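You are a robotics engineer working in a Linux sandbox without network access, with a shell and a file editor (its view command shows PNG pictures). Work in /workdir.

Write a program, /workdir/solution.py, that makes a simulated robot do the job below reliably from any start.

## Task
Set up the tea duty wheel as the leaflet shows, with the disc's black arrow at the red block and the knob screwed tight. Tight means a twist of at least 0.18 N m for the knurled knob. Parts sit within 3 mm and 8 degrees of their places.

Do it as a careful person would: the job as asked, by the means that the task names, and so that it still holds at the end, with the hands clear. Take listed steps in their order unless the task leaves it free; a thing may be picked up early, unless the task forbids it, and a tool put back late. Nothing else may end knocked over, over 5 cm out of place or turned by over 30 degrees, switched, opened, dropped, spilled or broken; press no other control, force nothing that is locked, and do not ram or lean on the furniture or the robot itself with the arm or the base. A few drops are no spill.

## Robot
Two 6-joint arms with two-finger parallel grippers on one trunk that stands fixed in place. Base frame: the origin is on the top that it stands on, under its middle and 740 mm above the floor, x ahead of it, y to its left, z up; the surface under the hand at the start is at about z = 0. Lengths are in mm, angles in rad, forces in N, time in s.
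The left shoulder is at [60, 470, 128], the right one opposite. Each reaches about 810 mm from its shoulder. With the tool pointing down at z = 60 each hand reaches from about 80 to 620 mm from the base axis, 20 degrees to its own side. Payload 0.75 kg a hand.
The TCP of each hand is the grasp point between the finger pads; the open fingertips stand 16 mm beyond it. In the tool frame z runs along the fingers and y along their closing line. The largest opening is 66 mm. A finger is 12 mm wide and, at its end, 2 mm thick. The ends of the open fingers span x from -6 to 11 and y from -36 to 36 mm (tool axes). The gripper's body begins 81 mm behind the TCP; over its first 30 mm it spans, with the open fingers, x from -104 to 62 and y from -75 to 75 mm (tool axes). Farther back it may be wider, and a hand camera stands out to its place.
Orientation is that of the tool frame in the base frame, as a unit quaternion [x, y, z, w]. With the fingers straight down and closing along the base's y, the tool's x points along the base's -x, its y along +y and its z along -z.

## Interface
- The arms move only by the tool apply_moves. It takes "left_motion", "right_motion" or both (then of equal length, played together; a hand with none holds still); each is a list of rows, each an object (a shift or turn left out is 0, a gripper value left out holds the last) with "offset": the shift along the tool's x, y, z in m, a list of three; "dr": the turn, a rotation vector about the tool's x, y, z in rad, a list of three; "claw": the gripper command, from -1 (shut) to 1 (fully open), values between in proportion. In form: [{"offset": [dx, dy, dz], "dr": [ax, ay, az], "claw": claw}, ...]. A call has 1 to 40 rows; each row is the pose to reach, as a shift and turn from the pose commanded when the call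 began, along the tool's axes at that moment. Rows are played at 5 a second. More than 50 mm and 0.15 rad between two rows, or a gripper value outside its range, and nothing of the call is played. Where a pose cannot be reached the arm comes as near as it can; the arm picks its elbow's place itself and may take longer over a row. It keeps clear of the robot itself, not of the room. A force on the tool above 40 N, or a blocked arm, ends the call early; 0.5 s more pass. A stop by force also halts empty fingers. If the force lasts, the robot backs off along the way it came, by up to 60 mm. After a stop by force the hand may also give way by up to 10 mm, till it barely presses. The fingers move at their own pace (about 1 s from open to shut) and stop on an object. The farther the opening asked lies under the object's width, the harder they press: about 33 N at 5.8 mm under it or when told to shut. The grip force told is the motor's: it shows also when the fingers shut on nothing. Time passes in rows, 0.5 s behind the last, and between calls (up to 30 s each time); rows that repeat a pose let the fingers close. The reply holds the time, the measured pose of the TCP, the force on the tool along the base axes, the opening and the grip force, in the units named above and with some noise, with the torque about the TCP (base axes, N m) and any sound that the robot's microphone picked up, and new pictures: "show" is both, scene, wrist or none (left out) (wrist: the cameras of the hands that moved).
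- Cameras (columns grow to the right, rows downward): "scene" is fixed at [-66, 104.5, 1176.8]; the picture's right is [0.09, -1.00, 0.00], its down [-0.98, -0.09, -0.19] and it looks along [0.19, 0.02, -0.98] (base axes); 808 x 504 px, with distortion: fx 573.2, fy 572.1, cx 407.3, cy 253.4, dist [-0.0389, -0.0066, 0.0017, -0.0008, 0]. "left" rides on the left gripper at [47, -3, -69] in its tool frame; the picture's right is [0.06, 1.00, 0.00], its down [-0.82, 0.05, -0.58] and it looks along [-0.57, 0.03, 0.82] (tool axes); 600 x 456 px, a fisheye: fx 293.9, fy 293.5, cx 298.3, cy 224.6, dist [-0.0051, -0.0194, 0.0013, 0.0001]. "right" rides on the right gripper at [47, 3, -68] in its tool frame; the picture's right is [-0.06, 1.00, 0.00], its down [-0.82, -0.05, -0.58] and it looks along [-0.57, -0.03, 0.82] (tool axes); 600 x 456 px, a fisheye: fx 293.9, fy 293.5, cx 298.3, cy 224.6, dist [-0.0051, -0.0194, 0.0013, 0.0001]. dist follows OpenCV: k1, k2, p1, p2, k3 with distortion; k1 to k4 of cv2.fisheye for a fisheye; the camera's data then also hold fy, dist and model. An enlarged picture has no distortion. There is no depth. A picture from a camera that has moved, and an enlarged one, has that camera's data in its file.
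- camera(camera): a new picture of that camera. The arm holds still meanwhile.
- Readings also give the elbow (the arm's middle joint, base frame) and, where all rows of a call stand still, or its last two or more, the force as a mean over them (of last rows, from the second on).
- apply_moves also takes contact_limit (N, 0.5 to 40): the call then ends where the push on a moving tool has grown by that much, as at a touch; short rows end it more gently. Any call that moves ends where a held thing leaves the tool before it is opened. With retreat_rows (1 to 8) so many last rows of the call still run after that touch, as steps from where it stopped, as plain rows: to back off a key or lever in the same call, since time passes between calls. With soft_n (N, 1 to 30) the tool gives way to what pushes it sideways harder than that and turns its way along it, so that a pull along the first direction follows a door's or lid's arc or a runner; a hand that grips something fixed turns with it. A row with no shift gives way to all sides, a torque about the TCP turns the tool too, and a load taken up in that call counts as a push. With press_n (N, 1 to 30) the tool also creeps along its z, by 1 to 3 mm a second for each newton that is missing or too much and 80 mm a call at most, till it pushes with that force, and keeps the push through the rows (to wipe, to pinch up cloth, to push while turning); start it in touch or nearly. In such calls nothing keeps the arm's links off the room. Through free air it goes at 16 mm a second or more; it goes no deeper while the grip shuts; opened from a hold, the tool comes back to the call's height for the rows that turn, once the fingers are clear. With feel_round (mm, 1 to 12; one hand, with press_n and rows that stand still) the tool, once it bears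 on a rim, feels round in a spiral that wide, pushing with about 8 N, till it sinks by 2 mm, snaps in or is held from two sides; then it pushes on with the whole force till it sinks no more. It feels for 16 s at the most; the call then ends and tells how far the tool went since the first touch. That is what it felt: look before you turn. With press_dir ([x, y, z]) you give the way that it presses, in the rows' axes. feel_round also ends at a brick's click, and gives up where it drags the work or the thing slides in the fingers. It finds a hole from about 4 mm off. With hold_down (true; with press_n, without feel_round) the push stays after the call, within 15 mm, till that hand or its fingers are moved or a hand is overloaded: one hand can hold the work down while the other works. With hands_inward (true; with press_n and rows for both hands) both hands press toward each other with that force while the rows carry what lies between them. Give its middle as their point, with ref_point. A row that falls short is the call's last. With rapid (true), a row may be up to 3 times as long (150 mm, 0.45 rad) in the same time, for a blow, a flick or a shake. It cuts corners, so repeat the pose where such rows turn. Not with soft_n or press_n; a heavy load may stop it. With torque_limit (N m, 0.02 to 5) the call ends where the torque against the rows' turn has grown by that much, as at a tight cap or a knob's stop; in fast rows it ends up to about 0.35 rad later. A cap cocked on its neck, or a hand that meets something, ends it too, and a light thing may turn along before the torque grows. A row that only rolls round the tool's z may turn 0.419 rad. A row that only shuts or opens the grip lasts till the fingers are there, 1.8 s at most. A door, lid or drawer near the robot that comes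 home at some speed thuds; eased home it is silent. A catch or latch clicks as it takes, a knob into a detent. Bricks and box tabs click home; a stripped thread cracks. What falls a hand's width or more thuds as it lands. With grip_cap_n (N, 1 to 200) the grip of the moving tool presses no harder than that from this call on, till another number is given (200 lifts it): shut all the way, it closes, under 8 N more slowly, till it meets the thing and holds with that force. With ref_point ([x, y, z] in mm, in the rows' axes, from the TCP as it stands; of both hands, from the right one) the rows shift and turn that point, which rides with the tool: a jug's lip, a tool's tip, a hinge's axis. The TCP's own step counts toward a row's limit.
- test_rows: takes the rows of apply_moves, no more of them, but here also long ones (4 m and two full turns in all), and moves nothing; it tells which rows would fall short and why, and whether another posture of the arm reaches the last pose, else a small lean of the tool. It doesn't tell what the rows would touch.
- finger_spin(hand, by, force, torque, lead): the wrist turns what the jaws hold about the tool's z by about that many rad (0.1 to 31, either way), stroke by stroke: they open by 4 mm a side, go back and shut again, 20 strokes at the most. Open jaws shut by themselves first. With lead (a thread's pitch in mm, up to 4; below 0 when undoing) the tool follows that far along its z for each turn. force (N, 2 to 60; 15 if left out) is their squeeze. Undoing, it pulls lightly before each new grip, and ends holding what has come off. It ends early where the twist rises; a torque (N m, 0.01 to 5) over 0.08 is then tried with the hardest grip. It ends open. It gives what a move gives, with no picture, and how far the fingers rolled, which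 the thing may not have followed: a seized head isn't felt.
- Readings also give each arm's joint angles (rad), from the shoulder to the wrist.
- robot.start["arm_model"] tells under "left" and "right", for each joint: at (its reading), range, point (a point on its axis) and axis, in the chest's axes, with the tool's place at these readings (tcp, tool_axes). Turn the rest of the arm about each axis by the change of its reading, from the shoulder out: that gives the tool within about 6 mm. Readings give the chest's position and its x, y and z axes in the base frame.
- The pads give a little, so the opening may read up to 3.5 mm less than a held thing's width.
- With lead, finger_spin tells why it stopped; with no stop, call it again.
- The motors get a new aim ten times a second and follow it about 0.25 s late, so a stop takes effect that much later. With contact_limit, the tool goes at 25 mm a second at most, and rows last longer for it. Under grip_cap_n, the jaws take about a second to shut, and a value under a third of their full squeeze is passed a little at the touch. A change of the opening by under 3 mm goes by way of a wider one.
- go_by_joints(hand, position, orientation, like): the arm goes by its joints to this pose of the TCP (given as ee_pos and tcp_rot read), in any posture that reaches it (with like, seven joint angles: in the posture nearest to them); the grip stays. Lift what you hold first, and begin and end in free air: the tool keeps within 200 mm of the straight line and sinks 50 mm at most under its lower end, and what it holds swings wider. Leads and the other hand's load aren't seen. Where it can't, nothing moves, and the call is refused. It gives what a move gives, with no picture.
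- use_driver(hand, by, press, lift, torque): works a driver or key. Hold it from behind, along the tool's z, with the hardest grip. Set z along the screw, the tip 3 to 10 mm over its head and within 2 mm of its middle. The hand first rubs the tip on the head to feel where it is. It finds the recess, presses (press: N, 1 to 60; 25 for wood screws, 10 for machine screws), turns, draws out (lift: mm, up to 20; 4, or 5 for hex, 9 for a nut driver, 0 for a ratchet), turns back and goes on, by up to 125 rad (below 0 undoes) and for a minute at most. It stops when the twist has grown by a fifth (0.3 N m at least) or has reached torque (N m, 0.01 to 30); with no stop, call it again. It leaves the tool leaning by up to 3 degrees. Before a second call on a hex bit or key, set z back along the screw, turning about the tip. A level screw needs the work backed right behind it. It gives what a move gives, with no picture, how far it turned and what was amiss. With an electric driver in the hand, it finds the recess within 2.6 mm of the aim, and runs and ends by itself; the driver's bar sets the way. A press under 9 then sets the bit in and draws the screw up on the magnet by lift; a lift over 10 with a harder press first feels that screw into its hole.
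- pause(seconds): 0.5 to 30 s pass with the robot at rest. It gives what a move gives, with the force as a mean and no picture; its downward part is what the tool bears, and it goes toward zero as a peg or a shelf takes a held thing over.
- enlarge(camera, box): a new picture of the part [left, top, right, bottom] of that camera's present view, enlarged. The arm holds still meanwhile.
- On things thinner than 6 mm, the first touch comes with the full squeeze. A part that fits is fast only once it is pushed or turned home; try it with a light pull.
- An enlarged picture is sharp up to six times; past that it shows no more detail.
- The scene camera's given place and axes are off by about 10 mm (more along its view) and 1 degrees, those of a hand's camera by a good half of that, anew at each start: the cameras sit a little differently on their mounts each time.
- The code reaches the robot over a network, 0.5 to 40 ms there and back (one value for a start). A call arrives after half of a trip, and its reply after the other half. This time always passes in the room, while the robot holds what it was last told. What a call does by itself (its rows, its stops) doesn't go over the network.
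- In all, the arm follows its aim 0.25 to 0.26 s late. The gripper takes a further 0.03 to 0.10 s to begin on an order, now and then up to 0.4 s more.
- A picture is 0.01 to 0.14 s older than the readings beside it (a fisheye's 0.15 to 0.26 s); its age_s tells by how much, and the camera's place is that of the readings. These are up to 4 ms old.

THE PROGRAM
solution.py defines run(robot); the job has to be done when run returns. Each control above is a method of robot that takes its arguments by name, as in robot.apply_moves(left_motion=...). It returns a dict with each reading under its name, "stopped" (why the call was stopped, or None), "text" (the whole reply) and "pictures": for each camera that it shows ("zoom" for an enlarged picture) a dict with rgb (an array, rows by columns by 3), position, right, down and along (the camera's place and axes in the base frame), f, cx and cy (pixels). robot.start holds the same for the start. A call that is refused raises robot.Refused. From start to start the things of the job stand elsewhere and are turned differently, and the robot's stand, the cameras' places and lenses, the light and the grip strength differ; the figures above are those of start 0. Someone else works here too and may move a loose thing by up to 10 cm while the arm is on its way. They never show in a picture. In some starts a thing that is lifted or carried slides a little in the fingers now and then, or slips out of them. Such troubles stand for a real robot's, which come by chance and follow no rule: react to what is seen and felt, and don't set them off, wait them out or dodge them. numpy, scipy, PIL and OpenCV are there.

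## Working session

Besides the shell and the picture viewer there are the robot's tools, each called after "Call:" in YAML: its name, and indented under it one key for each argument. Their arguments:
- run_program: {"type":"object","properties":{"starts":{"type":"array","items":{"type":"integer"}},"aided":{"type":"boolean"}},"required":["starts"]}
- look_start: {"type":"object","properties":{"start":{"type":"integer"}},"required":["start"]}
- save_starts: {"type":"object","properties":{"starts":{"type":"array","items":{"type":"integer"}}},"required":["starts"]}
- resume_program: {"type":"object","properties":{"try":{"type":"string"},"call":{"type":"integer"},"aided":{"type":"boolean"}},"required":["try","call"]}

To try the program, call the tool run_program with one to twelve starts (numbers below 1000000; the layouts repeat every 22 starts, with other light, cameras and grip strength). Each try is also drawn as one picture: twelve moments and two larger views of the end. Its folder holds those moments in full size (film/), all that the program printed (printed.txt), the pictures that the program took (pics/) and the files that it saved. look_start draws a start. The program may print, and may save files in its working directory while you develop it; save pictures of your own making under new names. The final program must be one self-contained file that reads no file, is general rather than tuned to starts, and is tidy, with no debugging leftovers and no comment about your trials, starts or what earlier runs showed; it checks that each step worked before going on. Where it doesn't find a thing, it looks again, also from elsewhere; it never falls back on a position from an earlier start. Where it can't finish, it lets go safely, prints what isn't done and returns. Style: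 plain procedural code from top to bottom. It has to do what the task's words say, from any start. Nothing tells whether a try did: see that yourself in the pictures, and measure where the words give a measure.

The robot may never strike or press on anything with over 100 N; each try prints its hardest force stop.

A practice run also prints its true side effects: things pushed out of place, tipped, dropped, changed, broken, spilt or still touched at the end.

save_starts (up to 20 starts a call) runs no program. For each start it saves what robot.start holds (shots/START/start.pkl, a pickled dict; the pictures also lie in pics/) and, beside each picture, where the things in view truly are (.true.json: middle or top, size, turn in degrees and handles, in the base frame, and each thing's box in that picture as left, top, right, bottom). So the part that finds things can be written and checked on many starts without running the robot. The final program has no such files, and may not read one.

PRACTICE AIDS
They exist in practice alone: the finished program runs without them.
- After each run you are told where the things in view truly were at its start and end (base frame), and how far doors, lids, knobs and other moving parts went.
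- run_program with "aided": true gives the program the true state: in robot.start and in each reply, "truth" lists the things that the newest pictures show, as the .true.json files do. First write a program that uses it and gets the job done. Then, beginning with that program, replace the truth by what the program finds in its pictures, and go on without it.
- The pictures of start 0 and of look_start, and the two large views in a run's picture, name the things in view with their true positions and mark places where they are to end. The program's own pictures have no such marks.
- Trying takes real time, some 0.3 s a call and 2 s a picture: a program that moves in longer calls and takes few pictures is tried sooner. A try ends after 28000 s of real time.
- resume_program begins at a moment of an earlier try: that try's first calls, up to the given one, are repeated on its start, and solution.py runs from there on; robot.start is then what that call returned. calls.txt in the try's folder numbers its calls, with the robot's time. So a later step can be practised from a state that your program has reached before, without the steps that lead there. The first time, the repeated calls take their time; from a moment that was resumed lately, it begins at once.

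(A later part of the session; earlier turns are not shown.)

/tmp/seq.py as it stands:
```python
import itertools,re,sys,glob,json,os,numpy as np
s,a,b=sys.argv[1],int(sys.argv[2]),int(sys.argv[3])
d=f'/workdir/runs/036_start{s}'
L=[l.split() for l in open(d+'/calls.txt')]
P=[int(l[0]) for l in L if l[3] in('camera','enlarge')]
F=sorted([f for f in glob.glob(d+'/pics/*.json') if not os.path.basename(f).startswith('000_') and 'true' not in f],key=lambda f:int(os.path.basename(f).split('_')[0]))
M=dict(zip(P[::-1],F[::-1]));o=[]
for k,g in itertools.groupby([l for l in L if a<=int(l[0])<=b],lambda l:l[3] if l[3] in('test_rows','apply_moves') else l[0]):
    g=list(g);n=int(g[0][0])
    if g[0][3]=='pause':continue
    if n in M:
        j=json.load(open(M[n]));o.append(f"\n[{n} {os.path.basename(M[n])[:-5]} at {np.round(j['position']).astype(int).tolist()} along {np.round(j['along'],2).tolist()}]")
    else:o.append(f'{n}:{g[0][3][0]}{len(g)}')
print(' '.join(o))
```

Call:
run_program:
  starts: [198,199,200,201,202,203,204,205,206,207,208,217]

```text
start 198: the program ran to its end; ended at 1478 s after 897 calls; force stops 0; side effects: none; picture: runs/038_start198/film.png
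truly, at the start (base frame, mm): wheel base middle [215.0, 20.0, 43.0], turned -90.0 degrees; red name block middle [264.0, 181.0, 23.0], turned -3.0 degrees; yellow name block middle [150.0, 270.0, 23.0], turned -102.0 degrees; green name block middle [254.0, 244.0, 23.0], turned -48.0 degrees; blue name block middle [76.0, 215.0, 15.0], turned -99.0 degrees; purple name block middle [267.0, 358.0, 23.0], turned 21.0 degrees; orange name block middle [75.0, 310.0, 13.0], turned -80.0 degrees; black spacer middle [152.0, -336.0, 15.0], turned 64.0 degrees; duty disc middle [235.0, -195.0, 19.0], turned 25.0 degrees; pink washer middle [46.0, -96.0, 5.0], turned -94.0 degrees; knurled knob middle [36.0, -250.0, 9.0], turned 178.0 degrees; teal work board middle [270.0, 20.0, 5.0], turned -90.0 degrees; tea duty wheel leaflet middle [543.0, 420.0, 133.0], turned -90.0 degrees
truly, at the end (base frame, mm): wheel base middle [215.0, 21.0, 43.0], turned -90.0 degrees; red name block middle [136.0, 22.0, 30.0], turned -90.0 degrees; yellow name block middle [175.0, -47.0, 30.0], turned -30.0 degrees; green name block middle [255.0, -47.0, 30.0], turned 30.0 degrees; blue name block middle [294.0, 21.0, 30.0], turned 90.0 degrees; purple name block middle [254.0, 89.0, 30.0], turned 149.0 degrees; orange name block middle [175.0, 90.0, 30.0], turned -150.0 degrees; duty disc middle [215.0, 21.0, 45.0], turned -92.0 degrees; pink washer middle [215.0, 21.0, 58.0], turned -138.0 degrees; knurled knob middle [215.0, 21.0, 71.0], turned 133.0 degrees; tea duty wheel leaflet middle [543.0, 420.0, 133.0], turned -90.0 degrees
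The wheel is set up.

start 199: the program ran to its end; ended at 1331 s after 846 calls; force stops 0; side effects: none; picture: runs/038_start199/film.png
truly, at the start (base frame, mm): wheel base middle [190.0, 24.0, 43.0], turned -178.0 degrees; red name block middle [261.0, 233.0, 23.0], turned 153.0 degrees; yellow name block middle [152.0, 282.0, 23.0], turned 153.0 degrees; green name block middle [318.0, 307.0, 23.0], turned 58.0 degrees; blue name block middle [170.0, 182.0, 23.0], turned 17.0 degrees; purple name block middle [302.0, 380.0, 23.0], turned 142.0 degrees; orange name block middle [217.0, 396.0, 21.0], turned -155.0 degrees; black spacer middle [38.0, -143.0, 5.0], turned -175.0 degrees; duty disc middle [235.0, -195.0, 19.0], turned 25.0 degrees; pink washer middle [109.0, -248.0, 15.0], turned 65.0 degrees; knurled knob middle [215.0, -300.0, 19.0], turned -80.0 degrees; teal work board middle [270.0, 20.0, 5.0], turned -90.0 degrees; tea duty wheel leaflet middle [546.0, 410.0, 133.0], turned -90.0 degrees
truly, at the end (base frame, mm): wheel base middle [190.0, 24.0, 43.0], turned -178.0 degrees; red name block middle [121.0, 61.0, 30.0], turned -118.0 degrees; yellow name block middle [123.0, -18.0, 30.0], turned -58.0 degrees; green name block middle [193.0, -55.0, 30.0], turned 2.0 degrees; blue name block middle [259.0, -13.0, 30.0], turned 62.0 degrees; purple name block middle [258.0, 66.0, 30.0], turned 122.0 degrees; orange name block middle [187.0, 104.0, 30.0], turned -178.0 degrees; black spacer middle [190.0, 24.0, 31.0], turned 141.0 degrees; duty disc middle [190.0, 25.0, 45.0], turned -120.0 degrees; pink washer middle [190.0, 24.0, 58.0], turned 30.0 degrees; knurled knob middle [190.0, 24.0, 71.0], turned -85.0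 degrees; tea duty wheel leaflet middle [546.0, 410.0, 133.0], turned -90.0 degrees
The wheel is set up.

start 200: the program ran to its end; ended at 1667 s after 1096 calls; force stops 0; side effects: none; picture: runs/038_start200/film.png
truly, at the start (base frame, mm): wheel base middle [215.0, 20.0, 43.0], turned -90.0 degrees; red name block middle [230.0, 185.0, 23.0], turned -82.0 degrees; yellow name block middle [180.0, 255.0, 23.0], turned 89.0 degrees; green name block middle [303.0, 209.0, 23.0], turned 38.0 degrees; blue name block middle [132.0, 170.0, 23.0], turned 75.0 degrees; purple name block middle [320.0, 386.0, 23.0], turned 29.0 degrees; orange name block middle [156.0, 335.0, 23.0], turned -80.0 degrees; black spacer middle [10.0, -169.0, 5.0], turned -142.0 degrees; duty disc middle [250.0, -210.0, 19.0], turned 131.0 degrees; pink washer middle [64.0, -89.0, 5.0], turned 170.0 degrees; knurled knob middle [142.0, -323.0, 19.0], turned 93.0 degrees; teal work board middle [270.0, 20.0, 5.0], turned -90.0 degrees; tea duty wheel leaflet middle [543.0, 420.0, 133.0], turned -90.0 degrees
truly, at the end (base frame, mm): wheel base middle [213.0, 15.0, 43.0], turned -90.0 degrees; red name block middle [134.0, 14.0, 30.0], turned -90.0 degrees; yellow name block middle [174.0, -53.0, 30.0], turned -31.0 degrees; green name block middle [252.0, -55.0, 30.0], turned 30.0 degrees; blue name block middle [292.0, 14.0, 30.0], turned 90.0 degrees; purple name block middle [253.0, 82.0, 30.0], turned 150.0 degrees; orange name block middle [174.0, 84.0, 30.0], turned -150.0 degrees; black spacer middle [213.0, 14.0, 31.0], turned 159.0 degrees; duty disc middle [213.0, 15.0, 45.0], turned -92.0 degrees; pink washer middle [213.0, 14.0, 58.0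], turned 133.0 degrees; knurled knob middle [213.0, 15.0, 71.0], turned 91.0 degrees; tea duty wheel leaflet middle [543.0, 420.0, 133.0], turned -90.0 degrees
red: the left arm stopped: stopped in row 7 (left hand): the held thing left the tool; the commanded pose is now the measured one
purple: the left arm finds no way to where it should go
while clearing the left hand: the left arm does not reach far enough
purple: the left arm finds no way to where it should go
while clearing the left hand: the left arm does not reach far enough
The wheel is set up.

start 201: the program ran to its end; ended at 1418 s after 1026 calls; force stops 0; side effects: none; picture: runs/038_start201/film.png
truly, at the start (base frame, mm): wheel base middle [202.0, 27.0, 43.0], turned 97.0 degrees; red name block middle [230.0, 185.0, 23.0], turned -82.0 degrees; yellow name block middle [174.0, 275.0, 23.0], turned -136.0 degrees; green name block middle [284.0, 212.0, 23.0], turned 76.0 degrees; blue name block middle [150.0, 185.0, 23.0], turned -95.0 degrees; purple name block middle [313.0, 301.0, 23.0], turned -131.0 degrees; orange name block middle [177.0, 385.0, 23.0], turned 113.0 degrees; black spacer middle [-15.0, -148.0, 5.0], turned 154.0 degrees; duty disc middle [254.0, -184.0, 19.0], turned 66.0 degrees; pink washer middle [18.0, -75.0, 5.0], turned -124.0 degrees; knurled knob middle [185.0, -309.0, 19.0], turned -103.0 degrees; teal work board middle [270.0, 20.0, 5.0], turned -90.0 degrees; tea duty wheel leaflet middle [543.0, 420.0, 133.0], turned -90.0 degrees
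truly, at the end (base frame, mm): wheel base middle [202.0, 27.0, 43.0], turned 97.0 degrees; red name block middle [123.0, 18.0, 30.0], turned -83.0 degrees; yellow name block middle [170.0, -45.0, 30.0], turned -23.0 degrees; green name block middle [249.0, -36.0, 30.0], turned 37.0 degrees; blue name block middle [280.0, 36.0, 30.0], turned 97.0 degrees; purple name block middle [233.0, 100.0, 30.0], turned 157.0 degrees; orange name block middle [155.0, 90.0, 30.0], turned -143.0 degrees; duty disc middle [201.0, 27.0, 45.0], turned -85.0 degrees; pink washer middle [202.0, 27.0, 58.0], turned -19.0 degrees; knurled knob middle [202.0, 27.0, 71.0], turned -108.0 degrees; tea duty wheel leaflet middle [543.0, 420.0, 133.0], turned -90.0 degrees
The wheel is set up.

start 202: the program ran to its end; ended at 1355 s after 858 calls; force stops 0; side effects: none; picture: runs/038_start202/film.png
truly, at the start (base frame, mm): wheel base middle [223.0, 19.0, 43.0], turned 100.0 degrees; red name block middle [330.0, 185.0, 23.0], turned -82.0 degrees; yellow name block middle [230.0, 290.0, 23.0], turned -65.0 degrees; green name block middle [377.0, 281.0, 23.0], turned 159.0 degrees; blue name block middle [158.0, 220.0, 13.0], turned -68.0 degrees; purple name block middle [367.0, 370.0, 23.0], turned -20.0 degrees; orange name block middle [202.0, 350.0, 23.0], turned -7.0 degrees; black spacer middle [251.0, -334.0, 15.0], turned -85.0 degrees; duty disc middle [346.0, -217.0, 19.0], turned 67.0 degrees; pink washer middle [201.0, -300.0, 15.0], turned 111.0 degrees; knurled knob middle [240.0, -280.0, 19.0], turned -90.0 degrees; teal work board middle [370.0, 20.0, 5.0], turned -90.0 degrees
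truly, at the end (base frame, mm): wheel base middle [223.0, 20.0, 43.0], turned 99.0 degrees; red name block middle [145.0, 8.0, 30.0], turned -80.0 degrees; yellow name block middle [195.0, -54.0, 30.0], turned -20.0 degrees; green name block middle [273.0, -41.0, 30.0], turned 39.0 degrees; blue name block middle [302.0, 33.0, 30.0], turned 99.0 degrees; purple name block middle [252.0, 94.0, 30.0], turned 160.0 degrees; orange name block middle [174.0, 82.0, 30.0], turned -141.0 degrees; duty disc middle [223.0, 20.0, 45.0], turned -83.0 degrees; pink washer middle [223.0, 20.0, 58.0], turned 123.0 degrees; knurled knob middle [223.0, 20.0, 71.0], turned -88.0 degrees; tea duty wheel leaflet middle [643.0, 420.0, 133.0], turned -90.0 degrees
The wheel is set up.

start 203: the program ran to its end; ended at 1555 s after 1041 calls; force stops 0; side effects: none; picture: runs/038_start203/film.png
truly, at the start (base frame, mm): wheel base middle [215.0, 20.0, 43.0], turned -90.0 degrees; red name block middle [175.0, 281.0, 23.0], turned 9.0 degrees; yellow name block middle [71.0, 318.0, 13.0], turned -146.0 degrees; green name block middle [245.0, 324.0, 23.0], turned 174.0 degrees; blue name block middle [80.0, 244.0, 17.0], turned 164.0 degrees; purple name block middle [272.0, 408.0, 13.0], turned -4.0 degrees; orange name block middle [150.0, 353.0, 23.0], turned -80.0 degrees; black spacer middle [1.0, -124.0, 5.0], turned 66.0 degrees; duty disc middle [165.0, -169.0, 19.0], turned -176.0 degrees; pink washer middle [266.0, -301.0, 15.0], turned -87.0 degrees; knurled knob middle [68.0, -233.0, 9.0], turned -110.0 degrees; tea duty wheel leaflet middle [543.0, 420.0, 133.0], turned -90.0 degrees
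truly, at the end (base frame, mm): wheel base middle [213.0, 17.0, 43.0], turned -90.0 degrees; red name block middle [134.0, 17.0, 30.0], turned -90.0 degrees; yellow name block middle [173.0, -51.0, 30.0], turned -30.0 degrees; green name block middle [253.0, -51.0, 30.0], turned 30.0 degrees; blue name block middle [292.0, 17.0, 30.0], turned 90.0 degrees; purple name block middle [253.0, 85.0, 30.0], turned 150.0 degrees; orange name block middle [174.0, 86.0, 30.0], turned -150.0 degrees; duty disc middle [214.0, 17.0, 45.0], turned -93.0 degrees; pink washer middle [213.0, 17.0, 58.0], turned -86.0 degrees; knurled knob middle [213.0, 17.0, 71.0], turned -143.0 degrees; tea duty wheel leaflet middle [543.0, 420.0, 133.0], turned -90.0 degrees
The wheel is set up.

start 204: the program ran to its end; ended at 1500 s after 964 calls; force stops 0; side effects: none; picture: runs/038_start204/film.png
truly, at the start (base frame, mm): wheel base middle [215.0, 20.0, 43.0], turned -90.0 degrees; red name block middle [230.0, 185.0, 23.0], turned -82.0 degrees; yellow name block middle [171.0, 249.0, 23.0], turned 178.0 degrees; green name block middle [324.0, 249.0, 23.0], turned 127.0 degrees; blue name block middle [108.0, 177.0, 23.0], turned 115.0 degrees; purple name block middle [311.0, 368.0, 23.0], turned 78.0 degrees; orange name block middle [123.0, 346.0, 23.0], turned 114.0 degrees; black spacer middle [104.0, -339.0, 15.0], turned 172.0 degrees; duty disc middle [252.0, -264.0, 19.0], turned -95.0 degrees; pink washer middle [38.0, -176.0, 5.0], turned -37.0 degrees; knurled knob middle [88.0, -289.0, 11.0], turned -32.0 degrees; teal work board middle [270.0, 20.0, 5.0], turned -90.0 degrees; tea duty wheel leaflet middle [543.0, 420.0, 133.0],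 turned -90.0 degrees
truly, at the end (base frame, mm): wheel base middle [215.0, 20.0, 43.0], turned -90.0 degrees; red name block middle [136.0, 20.0, 30.0], turned -90.0 degrees; yellow name block middle [176.0, -49.0, 30.0], turned -31.0 degrees; green name block middle [254.0, -48.0, 30.0], turned 30.0 degrees; blue name block middle [293.0, 20.0, 30.0], turned 90.0 degrees; purple name block middle [254.0, 88.0, 30.0], turned 150.0 degrees; orange name block middle [175.0, 88.0, 30.0], turned -150.0 degrees; black spacer middle [215.0, 20.0, 31.0], turned 165.0 degrees; duty disc middle [214.0, 20.0, 45.0], turned -91.0 degrees; pink washer middle [215.0, 19.0, 58.0], turned -77.0 degrees; knurled knob middle [215.0, 20.0, 71.0], turned 6.0 degrees; tea duty wheel leaflet middle [543.0, 420.0, 133.0], turned -90.0 degrees
disc: it is no longer where it was
The wheel is set up.

start 205: the program ran to its end; ended at 1533 s after 1102 calls; force stops 0; side effects: none; picture: runs/038_start205/film.png
truly, at the start (base frame, mm): wheel base middle [202.0, -17.0, 43.0], turned 2.0 degrees; red name block middle [244.0, 168.0, 23.0], turned -138.0 degrees; yellow name block middle [212.0, 267.0, 23.0], turned -128.0 degrees; green name block middle [319.0, 274.0, 23.0], turned 110.0 degrees; blue name block middle [172.0, 203.0, 23.0], turned -176.0 degrees; purple name block middle [309.0, 366.0, 23.0], turned 1.0 degrees; orange name block middle [180.0, 403.0, 19.0], turned -128.0 degrees; black spacer middle [33.0, -168.0, 5.0], turned 109.0 degrees; duty disc middle [255.0, -227.0, 19.0], turned -74.0 degrees; pink washer middle [117.0, -170.0, 15.0], turned 16.0 degrees; knurled knob middle [127.0, -301.0, 19.0], turned -42.0 degrees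; tea duty wheel leaflet middle [543.0, 420.0, 133.0], turned -90.0 degrees; teal work board middle [270.0, 20.0, 5.0], turned -90.0 degrees
truly, at the end (base frame, mm): wheel base middle [202.0, -17.0, 43.0], turned 2.0 degrees; red name block middle [132.0, 21.0, 30.0], turned -118.0 degrees; yellow name block middle [134.0, -58.0, 30.0], turned -58.0 degrees; green name block middle [204.0, -96.0, 30.0], turned 2.0 degrees; blue name block middle [272.0, -54.0, 30.0], turned 61.0 degrees; purple name block middle [269.0, 25.0, 30.0], turned 122.0 degrees; orange name block middle [199.0, 62.0, 30.0], turned -178.0 degrees; duty disc middle [202.0, -17.0, 45.0], turned -121.0 degrees; pink washer middle [202.0, -16.0, 58.0], turned -15.0 degrees; knurled knob middle [202.0, -17.0, 71.0], turned -77.0 degrees; tea duty wheel leaflet middle [543.0, 420.0, 133.0], turned -90.0 degrees
The wheel is set up.

start 206: the program ran to its end; ended at 1998 s after 1268 calls; force stops 0; side effects: none; picture: runs/038_start206/film.png
truly, at the start (base frame, mm): wheel base middle [215.0, 20.0, 43.0], turned -90.0 degrees; red name block middle [213.0, 209.0, 23.0], turned 175.0 degrees; yellow name block middle [150.0, 270.0, 23.0], turned -102.0 degrees; green name block middle [230.0, 270.0, 23.0], turned -75.0 degrees; blue name block middle [85.0, 196.0, 19.0], turned -48.0 degrees; purple name block middle [170.0, 359.0, 23.0], turned -35.0 degrees; orange name block middle [58.0, 287.0, 13.0], turned 24.0 degrees; black spacer middle [21.0, -310.0, 5.0], turned 80.0 degrees; duty disc middle [235.0, -195.0, 19.0], turned 25.0 degrees; pink washer middle [-30.0, -78.0, 5.0], turned -162.0 degrees; knurled knob middle [124.0, -347.0, 19.0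], turned -104.0 degrees; teal work board middle [270.0, 20.0, 5.0], turned -90.0 degrees; tea duty wheel leaflet middle [543.0, 420.0, 133.0], turned -90.0 degrees
truly, at the end (base frame, mm): wheel base middle [212.0, 15.0, 43.0], turned -90.0 degrees; red name block middle [133.0, 14.0, 30.0], turned -90.0 degrees; yellow name block middle [174.0, -54.0, 30.0], turned -30.0 degrees; green name block middle [252.0, -53.0, 30.0], turned 30.0 degrees; blue name block middle [292.0, 15.0, 30.0], turned 90.0 degrees; purple name block middle [252.0, 83.0, 30.0], turned 150.0 degrees; orange name block middle [173.0, 83.0, 30.0], turned -150.0 degrees; duty disc middle [212.0, 15.0, 45.0], turned -92.0 degrees; pink washer middle [212.0, 15.0, 58.0], turned 3.0 degrees; knurled knob middle [212.0, 15.0, 71.0], turned -136.0 degrees; tea duty wheel leaflet middle [543.0, 420.0, 133.0], turned -90.0 degrees
yellow: the left arm stopped: stopped in row 9 (left hand): the held thing left the tool; the commanded pose is now the measured one
yellow: the left arm stopped: stopped in row 24 (left hand): the held thing left the tool; the commanded pose is now the measured one
orange: the left arm stopped: stopped in row 7 (left hand): the held thing left the tool; the commanded pose is now the measured one
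The wheel is set up.

start 207: the program ran to its end; ended at 1518 s after 1107 calls; force stops 0; side effects: none; picture: runs/038_start207/film.png
truly, at the start (base frame, mm): wheel base middle [190.0, -18.0, 43.0], turned -90.0 degrees; red name block middle [176.0, 132.0, 23.0], turned 79.0 degrees; yellow name block middle [137.0, 209.0, 23.0], turned 169.0 degrees; green name block middle [275.0, 194.0, 23.0], turned -32.0 degrees; blue name block middle [125.0, 147.0, 23.0], turned -95.0 degrees; purple name block middle [240.0, 317.0, 23.0], turned -61.0 degrees; orange name block middle [106.0, 345.0, 23.0], turned 148.0 degrees; black spacer middle [-33.0, 166.0, 5.0], turned -12.0 degrees; duty disc middle [243.0, -292.0, 19.0], turned 90.0 degrees; pink washer middle [100.0, -313.0, 15.0], turned -66.0 degrees; knurled knob middle [116.0, -358.0, 19.0], turned 159.0 degrees; teal work board middle [245.0, -18.0, 5.0], turned -90.0 degrees; tea duty wheel leaflet middle [543.0, 420.0, 133.0], turned -90.0 degrees
truly, at the end (base frame, mm): wheel base middle [191.0, -17.0, 43.0], turned -90.0 degrees; red name block middle [112.0, -17.0, 30.0], turned -90.0 degrees; yellow name block middle [152.0, -87.0, 30.0], turned -30.0 degrees; green name block middle [231.0, -86.0, 30.0], turned 30.0 degrees; blue name block middle [270.0, -17.0, 30.0], turned 90.0 degrees; purple name block middle [230.0, 51.0, 30.0], turned 149.0 degrees; orange name block middle [150.0, 51.0, 30.0], turned -150.0 degrees; black spacer middle [190.0, -17.0, 31.0], turned 41.0 degrees; duty disc middle [191.0, -17.0, 45.0], turned -92.0 degrees; pink washer middle [191.0, -18.0, 58.0], turned -90.0 degrees; knurled knob middle [191.0, -17.0, 71.0], turned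 135.0 degrees; tea duty wheel leaflet middle [543.0, 420.0, 133.0], turned -90.0 degrees
The wheel is set up.

start 208: the program ran to its end; ended at 1505 s after 955 calls; force stops 0; side effects: none; picture: runs/038_start208/film.png
truly, at the start (base frame, mm): wheel base middle [215.0, 20.0, 43.0], turned -90.0 degrees; red name block middle [194.0, 193.0, 23.0], turned -111.0 degrees; yellow name block middle [61.0, 208.0, 13.0], turned -164.0 degrees; green name block middle [230.0, 270.0, 23.0], turned -75.0 degrees; blue name block middle [51.0, 125.0, 13.0], turned -158.0 degrees; purple name block middle [166.0, 339.0, 23.0], turned -156.0 degrees; orange name block middle [49.0, 291.0, 13.0], turned -159.0 degrees; black spacer middle [-65.0, -117.0, 5.0], turned -179.0 degrees; duty disc middle [249.0, -213.0, 19.0], turned -107.0 degrees; pink washer middle [149.0, -221.0, 15.0], turned -29.0 degrees; knurled knob middle [117.0, -337.0, 19.0], turned 0.0 degrees; teal work board middle [270.0, 20.0, 5.0], turned -90.0 degrees; tea duty wheel leaflet middle [543.0, 420.0, 133.0], turned -90.0 degrees
truly, at the end (base frame, mm): wheel base middle [213.0, 15.0, 43.0], turned -90.0 degrees; red name block middle [134.0, 14.0, 30.0], turned -89.0 degrees; yellow name block middle [173.0, -54.0, 30.0], turned -29.0 degrees; green name block middle [252.0, -53.0, 30.0], turned 30.0 degrees; blue name block middle [292.0, 15.0, 30.0], turned 90.0 degrees; purple name block middle [252.0, 83.0, 30.0], turned 151.0 degrees; orange name block middle [172.0, 83.0, 30.0], turned -150.0 degrees; duty disc middle [212.0, 14.0, 45.0], turned -91.0 degrees; pink washer middle [212.0, 15.0, 58.0], turned -34.0 degrees; knurled knob middle [213.0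, 15.0, 71.0], turned -21.0 degrees; tea duty wheel leaflet middle [543.0, 420.0, 133.0], turned -90.0 degrees
The wheel is set up.

start 217: the program ran to its end; ended at 1450 s after 928 calls; force stops 0; side effects: none; picture: runs/038_start217/film.png
truly, at the start (base frame, mm): wheel base middle [215.0, 20.0, 43.0], turned -90.0 degrees; red name block middle [274.0, 228.0, 23.0], turned 10.0 degrees; yellow name block middle [76.0, 246.0, 13.0], turned -10.0 degrees; green name block middle [169.0, 267.0, 23.0], turned 168.0 degrees; blue name block middle [86.0, 174.0, 18.0], turned 75.0 degrees; purple name block middle [144.0, 362.0, 23.0], turned -4.0 degrees; orange name block middle [78.0, 321.0, 13.0], turned 106.0 degrees; black spacer middle [4.0, -162.0, 5.0], turned -47.0 degrees; duty disc middle [235.0, -195.0, 19.0], turned 25.0 degrees; pink washer middle [235.0, -322.0, 15.0], turned 6.0 degrees; knurled knob middle [146.0, -328.0, 19.0], turned 157.0 degrees; tea duty wheel leaflet middle [543.0, 420.0, 133.0], turned -90.0 degrees; teal work board middle [270.0, 20.0, 5.0], turned -90.0 degrees
truly, at the end (base frame, mm): wheel base middle [215.0, 20.0, 43.0], turned -90.0 degrees; red name block middle [136.0, 20.0, 30.0], turned -90.0 degrees; yellow name block middle [175.0, -49.0, 30.0], turned -30.0 degrees; green name block middle [255.0, -48.0, 30.0], turned 30.0 degrees; blue name block middle [294.0, 20.0, 30.0], turned 90.0 degrees; purple name block middle [254.0, 88.0, 30.0], turned 150.0 degrees; orange name block middle [175.0, 88.0, 30.0], turned -150.0 degrees; duty disc middle [215.0, 20.0, 45.0], turned -92.0 degrees; pink washer middle [214.0, 20.0, 58.0], turned 28.0 degrees; knurled knob middle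 [215.0, 20.0, 71.0], turned 138.0 degrees; tea duty wheel leaflet middle [543.0, 420.0, 133.0], turned -90.0 degrees
The wheel is set up.
```

View /workdir/runs/038_start200/film.png

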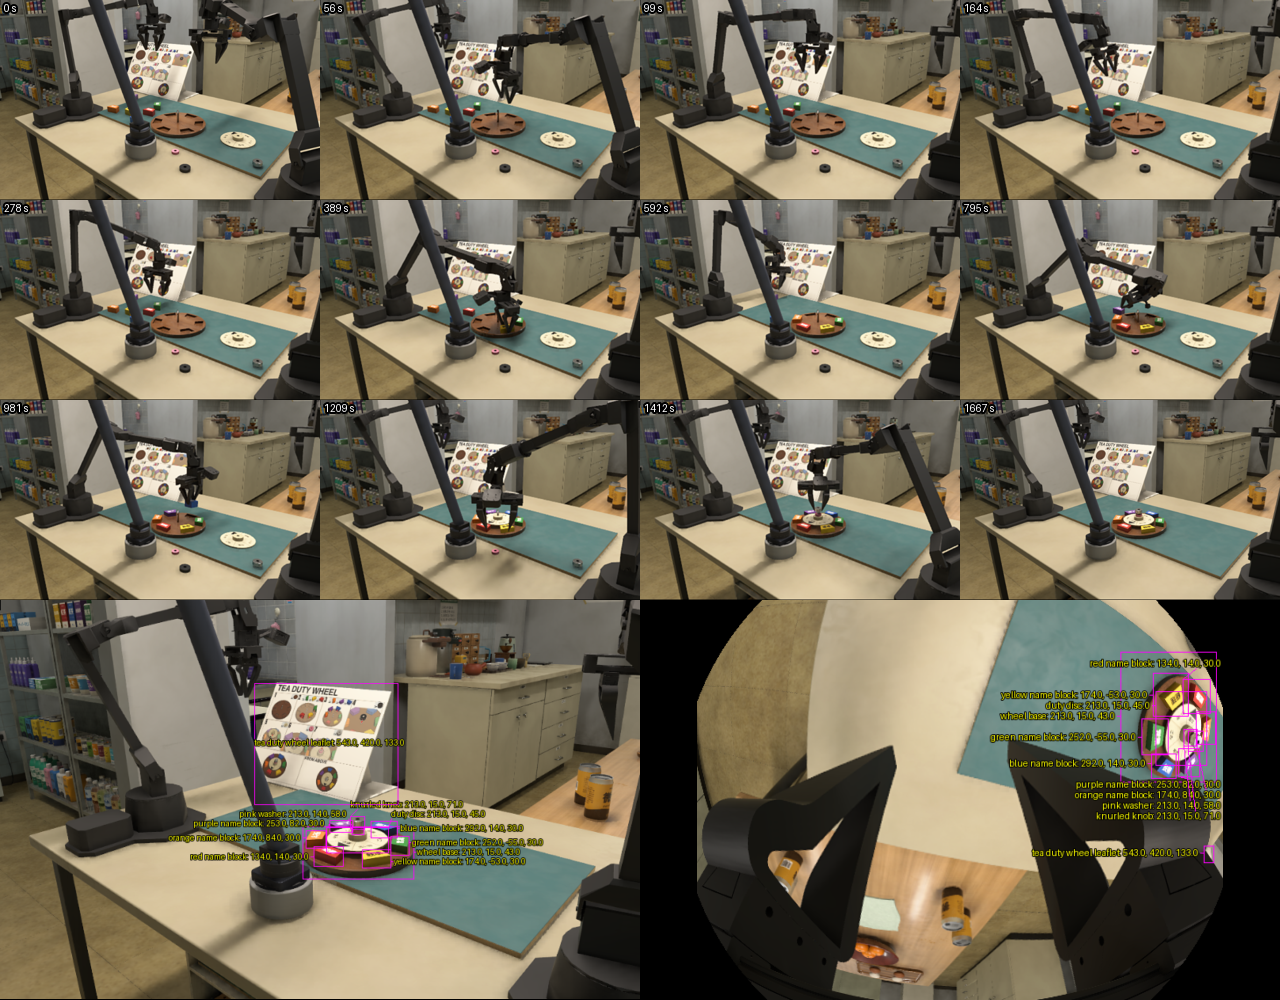

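View /workdir/runs/038_start206/film.png

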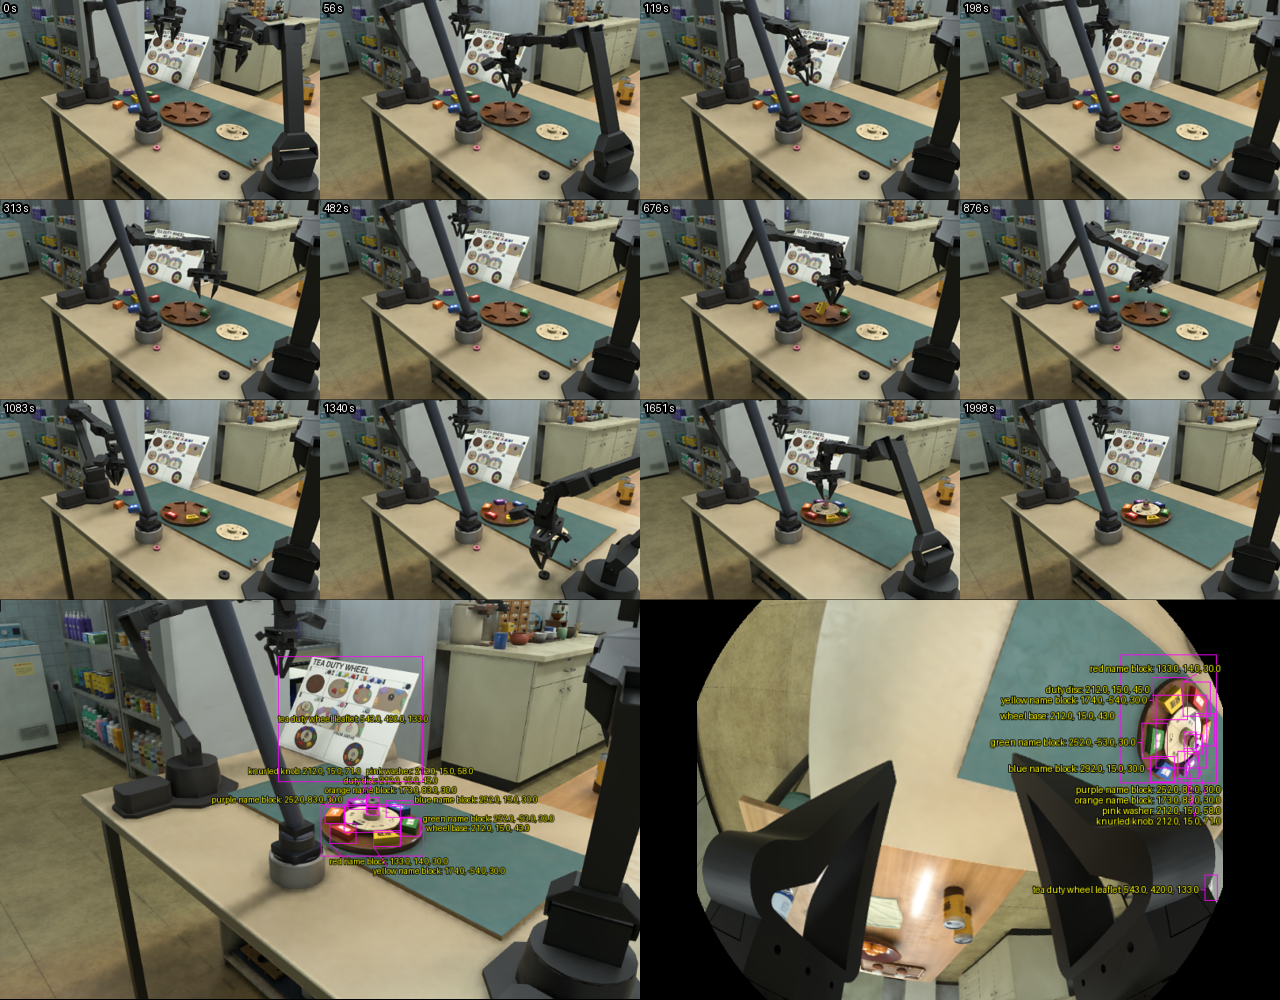

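```bash
cd /workdir; sed -i 's/036_start/038_start/' /tmp/seq.py; python3 /tmp/seq.py 200 200 720 | cut -c1-170
```

```text
[200 232_left at [223, -73, 177] along [0.44, 0.37, -0.82]] 201:t1 202:a1 
[204 237_zoom at [233, -6, 180] along [0.32, -0.43, -0.84]] 
[206 239_left at [233, -6, 180] along [0.32, -0.43, -0.84]] 207:a1 208:t1 209:a1 
[211 244_zoom at [182, 312, 165] along [0.05, -0.55, -0.83]] 212:t1 213:a1 
[215 248_zoom at [233, 268, 166] along [-0.59, -0.05, -0.8]] 216:t2 218:a2 
[221 255_zoom at [180, 306, 152] along [0.01, -0.55, -0.84]] 222:a5 227:t2 229:a2 
[232 267_zoom at [188, -42, 161] along [-0.53, 0.26, -0.8]] 
[234 269_left at [188, -42, 161] along [-0.53, 0.26, -0.8]] 235:t1 236:a2 
[239 274_zoom at [225, -63, 136] along [-0.54, 0.27, -0.8]] 240:a7 247:t1 248:a1 
[250 286_zoom at [225, -63, 174] along [-0.54, 0.25, -0.8]] 
[252 288_left at [225, -63, 175] along [-0.54, 0.25, -0.8]] 253:t1 254:a1 
[256 292_zoom at [202, 0, 182] along [-0.24, -0.5, -0.83]] 
[258 294_left at [202, 0, 182] along [-0.24, -0.5, -0.83]] 259:a1 260:t1 261:a1 
[263 300_zoom at [227, 238, 166] along [0.04, -0.55, -0.83]] 264:t1 265:a1 
[267 304_zoom at [187, 183, 166] along [0.55, 0.09, -0.83]] 268:t2 270:a2 
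[273 310_zoom at [222, 226, 153] along [0.13, -0.52, -0.84]] 274:a6 280:t1 281:a1 282:t1 283:a1 
[285 323_zoom at [206, 227, 172] along [0.32, -0.44, -0.84]] 286:t1 287:a1 
[289 327_zoom at [273, 218, 170] along [-0.49, -0.32, -0.82]] 290:t2 292:a2 
[295 334_zoom at [214, 223, 154] along [0.16, -0.51, -0.85]] 296:a4 300:t2 302:a1 
[304 343_zoom at [139, 25, 166] along [0.05, -0.54, -0.84]] 
[306 345_left at [139, 24, 166] along [0.05, -0.54, -0.84]] 307:t1 308:a2 
[311 350_zoom at [138, 67, 140] along [0.06, -0.53, -0.84]] 312:a6 318:t1 319:a1 
[321 361_zoom at [138, 71, 177] along [0.06, -0.54, -0.84]] 
[323 363_left at [138, 71, 178] along [0.06, -0.54, -0.84]] 324:t1 325:a3 
[329 370_zoom at [190, 30, 178] along [-0.59, -0.04, -0.81]] 
[331 372_left at [190, 30, 178] along [-0.59, -0.04, -0.81]] 332:a1 333:t1 334:a1 
[336 377_zoom at [206, 348, 163] along [-0.6, -0.05, -0.8]] 337:t1 338:a1 
[340 381_zoom at [154, 391, 168] along [0.04, -0.55, -0.83]] 341:t2 343:a2 
[346 387_zoom at [146, 382, 152] along [0.12, -0.53, -0.84]] 347:a4 351:t2 353:a1 
[355 397_zoom at [180, 98, 166] along [-0.47, -0.31, -0.83]] 
[357 399_left at [180, 98, 166] along [-0.47, -0.31, -0.83]] 358:t1 359:a2 
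[362 404_zoom at [217, 119, 138] along [-0.49, -0.32, -0.81]] 363:a6 369:t1 370:a1 
[372 415_zoom at [220, 120, 176] along [-0.48, -0.32, -0.82]] 
[374 417_left at [220, 120, 176] along [-0.48, -0.32, -0.82]] 375:t1 376:a1 
[378 421_zoom at [211, 55, 178] along [-0.36, 0.48, -0.8]] 
[380 423_left at [211, 55, 178] along [-0.36, 0.48, -0.8]] 381:a1 382:t1 383:a1 
[385 428_zoom at [370, 393, 162] along [-0.61, -0.07, -0.79]] 386:t1 387:a1 
[389 432_zoom at [317, 436, 164] along [0.03, -0.57, -0.82]] 390:t3 393:a2 
[396 440_zoom at [402, 436, 118] along [-0.76, -0.49, -0.43]] 397:a4 
[402 446_zoom at [401, 433, 107] along [-0.75, -0.49, -0.44]] 403:t2 405:a7 412:t37 449:a1 450:t2 452:a1 453:g1 454:a1 455:t1 456:a1 
[458 503_left at [313, 252, 329] along [0.39, 0.07, -0.92]] 459:t1 460:a1 
[462 507_left at [206, 250, 338] along [0.39, 0.07, -0.92]] 463:t1 464:a1 
[466 511_left at [94, 229, 337] along [0.41, 0.09, -0.91]] 467:t1 468:a1 
[470 515_left at [57, 212, 343] along [0.17, 0.03, -0.98]] 471:t1 472:a1 
[474 519_left at [221, 378, 336] along [0.03, -0.41, -0.91]] 475:t1 476:a1 
[478 524_left at [194, 180, 310] along [0.05, -0.54, -0.84]] 479:t1 480:a2 482:t1 483:a1 
[485 531_right at [314, -243, 325] along [0.43, -0.06, -0.9]] 486:t1 487:a1 
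[489 535_right at [206, -244, 331] along [0.44, -0.06, -0.9]] 490:t1 491:a1 
[493 539_right at [96, -226, 332] along [0.44, -0.06, -0.9]] 494:t1 495:a1 
[497 543_right at [53, -210, 338] along [0.2, 0.0, -0.98]] 498:t1 499:a1 
[501 547_right at [224, -372, 335] along [0.05, 0.41, -0.91]] 502:t1 503:a1 
[505 551_right at [192, -175, 307] along [0.06, 0.56, -0.83]] 506:t1 507:a2 509:t1 510:a1 
[512 559_zoom at [348, 240, 152] along [0.19, -0.69, -0.7]] 513:t1 514:a1 
[516 563_zoom at [400, 200, 166] along [-0.43, -0.21, -0.88]] 517:t3 520:a2 
[523 570_zoom at [326, 164, 162] along [0.39, -0.14, -0.91]] 524:a5 
[530 578_zoom at [338, 182, 153] along [0.38, -0.14, -0.92]] 531:t2 533:a7 540:t13 553:a2 555:g1 556:a1 557:t1 558:a1 
[560 609_left at [315, 251, 330] along [0.39, 0.07, -0.92]] 561:t1 562:a1 
[564 613_left at [203, 248, 336] along [0.39, 0.08, -0.92]] 565:t1 566:a1 
[568 617_left at [97, 229, 336] along [0.4, 0.09, -0.91]] 569:t1 570:a1 
[572 621_left at [56, 213, 344] along [0.17, 0.03, -0.98]] 573:t1 574:a1 
[576 625_left at [223, 377, 338] along [0.03, -0.41, -0.91]] 577:t1 578:a1 
[580 629_left at [196, 182, 310] along [0.05, -0.54, -0.84]] 581:t1 582:a2 584:t1 585:a1 
[587 636_right at [315, -245, 325] along [0.43, -0.06, -0.9]] 588:t1 589:a1 
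[591 641_right at [206, -244, 333] along [0.43, -0.06, -0.9]] 592:t1 593:a1 
[595 645_right at [95, -226, 334] along [0.44, -0.06, -0.9]] 596:t1 597:a1 
[599 649_right at [54, -211, 337] along [0.2, 0.0, -0.98]] 600:t1 601:a1 
[603 653_right at [224, -372, 334] along [0.05, 0.41, -0.91]] 604:t1 605:a1 
[607 657_right at [196, -175, 307] along [0.05, 0.56, -0.83]] 608:t1 609:a2 611:t1 612:a1 
[614 665_zoom at [227, 182, 170] along [0.51, -0.21, -0.84]] 615:t1 616:a1 
[618 669_zoom at [290, 206, 165] along [-0.25, -0.51, -0.82]] 619:t2 621:a2 
[624 675_zoom at [264, 206, 153] along [0.03, -0.55, -0.84]] 625:a4 629:t2 631:a2 
[634 685_zoom at [263, 97, 159] along [-0.55, 0.25, -0.8]] 
[636 687_left at [264, 96, 159] along [-0.55, 0.25, -0.8]] 637:t1 638:a2 
[641 692_zoom at [302, 75, 135] along [-0.56, 0.25, -0.79]] 642:a6 648:t1 649:a1 
[651 703_zoom at [302, 75, 175] along [-0.55, 0.25, -0.8]] 
[653 705_left at [302, 75, 175] along [-0.55, 0.25, -0.8]] 654:t1 655:a1 
[657 709_zoom at [280, 136, 180] along [-0.25, -0.51, -0.83]] 
[659 711_left at [280, 136, 180] along [-0.25, -0.51, -0.83]] 660:a1 661:t1 662:a1 
[664 716_zoom at [158, 216, 165] along [-0.24, -0.5, -0.83]] 665:t1 666:a1 
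[668 720_zoom at [92, 190, 168] along [0.51, -0.2, -0.83]] 669:t2 671:a2 
[674 726_zoom at [141, 217, 151] along [-0.09, -0.54, -0.84]] 675:a5 680:t2 682:a1 
[684 736_zoom at [295, 28, 166] along [0.04, -0.55, -0.83]] 
[686 738_left at [295, 27, 166] along [0.04, -0.55, -0.83]] 687:t1 688:a2 
[691 744_zoom at [293, 70, 140] along [0.05, -0.57, -0.82]] 692:a6 698:t1 699:a1 
[701 754_zoom at [319, 68, 179] along [-0.25, -0.5, -0.83]] 
[703 756_left at [319, 68, 179] along [-0.25, -0.5, -0.83]] 704:t1 705:a1 
[707 760_zoom at [343, 6, 172] along [-0.55, 0.25, -0.8]] 
[709 762_left at [343, 6, 171] along [-0.55, 0.25, -0.79]] 710:t1 711:a4 715:t1 716:a1 
[718 771_zoom at [12, -213, 165] along [0.06, 0.57, -0.82]] 719:t1 720:a1
```

```bash
cd /workdir; for f in runs/0{2[3-9],3[0-9]}_start*/printed.txt; do grep -H -v "^calls\|The wheel is set" $f; done 2>/dev/null | sed 's/runs\///; s/\/printed.txt//; s/; the commanded.*//' | cut -c1-150 | uniq -c | head -90; ls -d runs/0{2[3-9],3[0-9]}_start* | wc -l
```

```text
     14 027_start69:knob: the wheel base cannot be made out
      1 029_start115:knob: the right arm stopped: stopped in row 6 (right hand): the held thing left the tool
      1 029_start118:washer: the hand does not get there
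      1 029_start123:knob: the right wrist stopped: stopped in row 5 (right hand): the held thing left the tool
      2 029_start126:knob: the arrow cannot be made out
      1 029_start128:spacer: it is no longer where it was
      1 030_start98:Traceback (most recent call last):
      1 030_start98:  File "solution.py", line 1758, in run
      1 030_start98:    try:(body or globals().get('BODY') or _run)(_Rec(robot))
      1 030_start98:        ~~~~~~~~~~~~~~~~~~~~~~~~~~~~~~~~~~~~~~~^^^^^^^^^^^^^
      1 030_start98:  File "solution.py", line 1771, in BODY
      1 030_start98:    if 'knob_put' in D['st'] and abs(D['log'][D['st']['knob_put']['n']-1][2]['time']-robot.start['time'])<.2:break
      1 030_start98:                                     ~~~~~~~~~~~~~~~~~~~~~~~~~~~~~~~~~~~~~~~^^^^^^^^
      1 030_start98:KeyError: 'time'
      1 030_start98:
      1 032_start134:orange: it is no longer where it was
      1 032_start134:purple: injected drop
      1 032_start134:blue: injected drop
      1 032_start134:disc: injected drop
      1 032_start134:knob: injected drop
      1 032_start135:purple: injected drop
      1 032_start135:blue: injected drop
      6 032_start135:blue: it is not to be found
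      1 032_start135:disc: injected drop
      1 032_start135:knob: injected drop
      1 032_start135:Not done: knob
      1 032_start136:yellow: injected drop
      1 032_start136:blue: injected drop
      1 032_start136:disc: injected drop
      1 032_start136:knob: injected drop
      8 032_start136:knob: the left arm finds no way to where it should go
      1 032_start136:Not done: knob
      1 032_start141:green: it is no longer where it was
      1 032_start141:purple: injected drop
      1 032_start141:blue: injected drop
      1 032_start141:disc: injected drop
      1 032_start141:knob: injected drop
      1 032_start145:purple: injected drop
      1 032_start145:blue: injected drop
      1 032_start145:disc: injected drop
      1 032_start145:washer: injected drop
      1 032_start147:purple: injected drop
      1 032_start147:blue: injected drop
      1 032_start147:spacer: it sticks on the way down
      1 032_start147:disc: injected drop
      1 032_start147:knob: injected drop
      1 032_start147:knob: the right hand cannot get at it
      1 032_start147:Not done: knob
      1 032_start149:yellow: injected drop
      1 032_start149:red: injected drop
      1 032_start149:spacer: injected drop
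      1 032_start149:washer: it is no longer where it was
      1 032_start149:knob: injected drop
      1 032_start149:knob: the right hand cannot get at it
      2 032_start149:knob: the left arm finds no way to where it should go
      1 032_start149:knob: it is not to be found
      3 032_start149:knob: the left arm finds no way to where it should go
      1 032_start149:Not done: knob
      1 032_start150:red: injected drop
      1 032_start150:purple: injected drop
      1 032_start150:spacer: injected drop
      1 032_start150:disc: injected drop
      1 032_start150:knob: it does not go in
      1 032_start150:knob: there is no place to set it down
      1 032_start150:knob: the left hand cannot get at it
      1 032_start150:knob: the right arm finds no way to where it should go
      1 032_start150:knob: the left arm finds no way to where it should go
      1 032_start150:knob: the left hand cannot get at it
      1 032_start150:knob: the right arm finds no way to where it should go
      1 032_start150:knob: it is not to be found
      1 032_start150:knob: the left hand cannot get at it
      1 032_start150:knob: the right arm finds no way to where it should go
      1 032_start150:Not done: knob
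      1 033_start150:knob: it has turned in the fingers
      1 034_start154:knob: the arrow cannot be made out
      1 034_start155:washer: the fingers did not get hold of it
      1 034_start155:knob: the right arm stopped: stopped in row 7 (right hand): the held thing left the tool
      1 034_start160:knob: it is no longer where it was
      1 034_start164:spacer: the right hand cannot get at it
      1 034_start164:spacer: the right arm finds no way to where it should go
      1 034_start164:the right arm does not reach far enough
      1 034_start164:spacer: the right arm finds no way to where it should go
      1 034_start164:the right arm does not reach far enough
      1 034_start164:spacer: the right arm finds no way to where it should go
      1 034_start164:the right arm does not reach far enough
      1 034_start164:spacer: the right arm finds no way to where it should go
      1 034_start164:the right arm does not reach far enough
      1 034_start164:spacer: the right arm finds no way to where it should go
      1 034_start164:the right arm does not reach far enough
      1 034_start164:spacer: the right arm finds no way to where it should go
67
```

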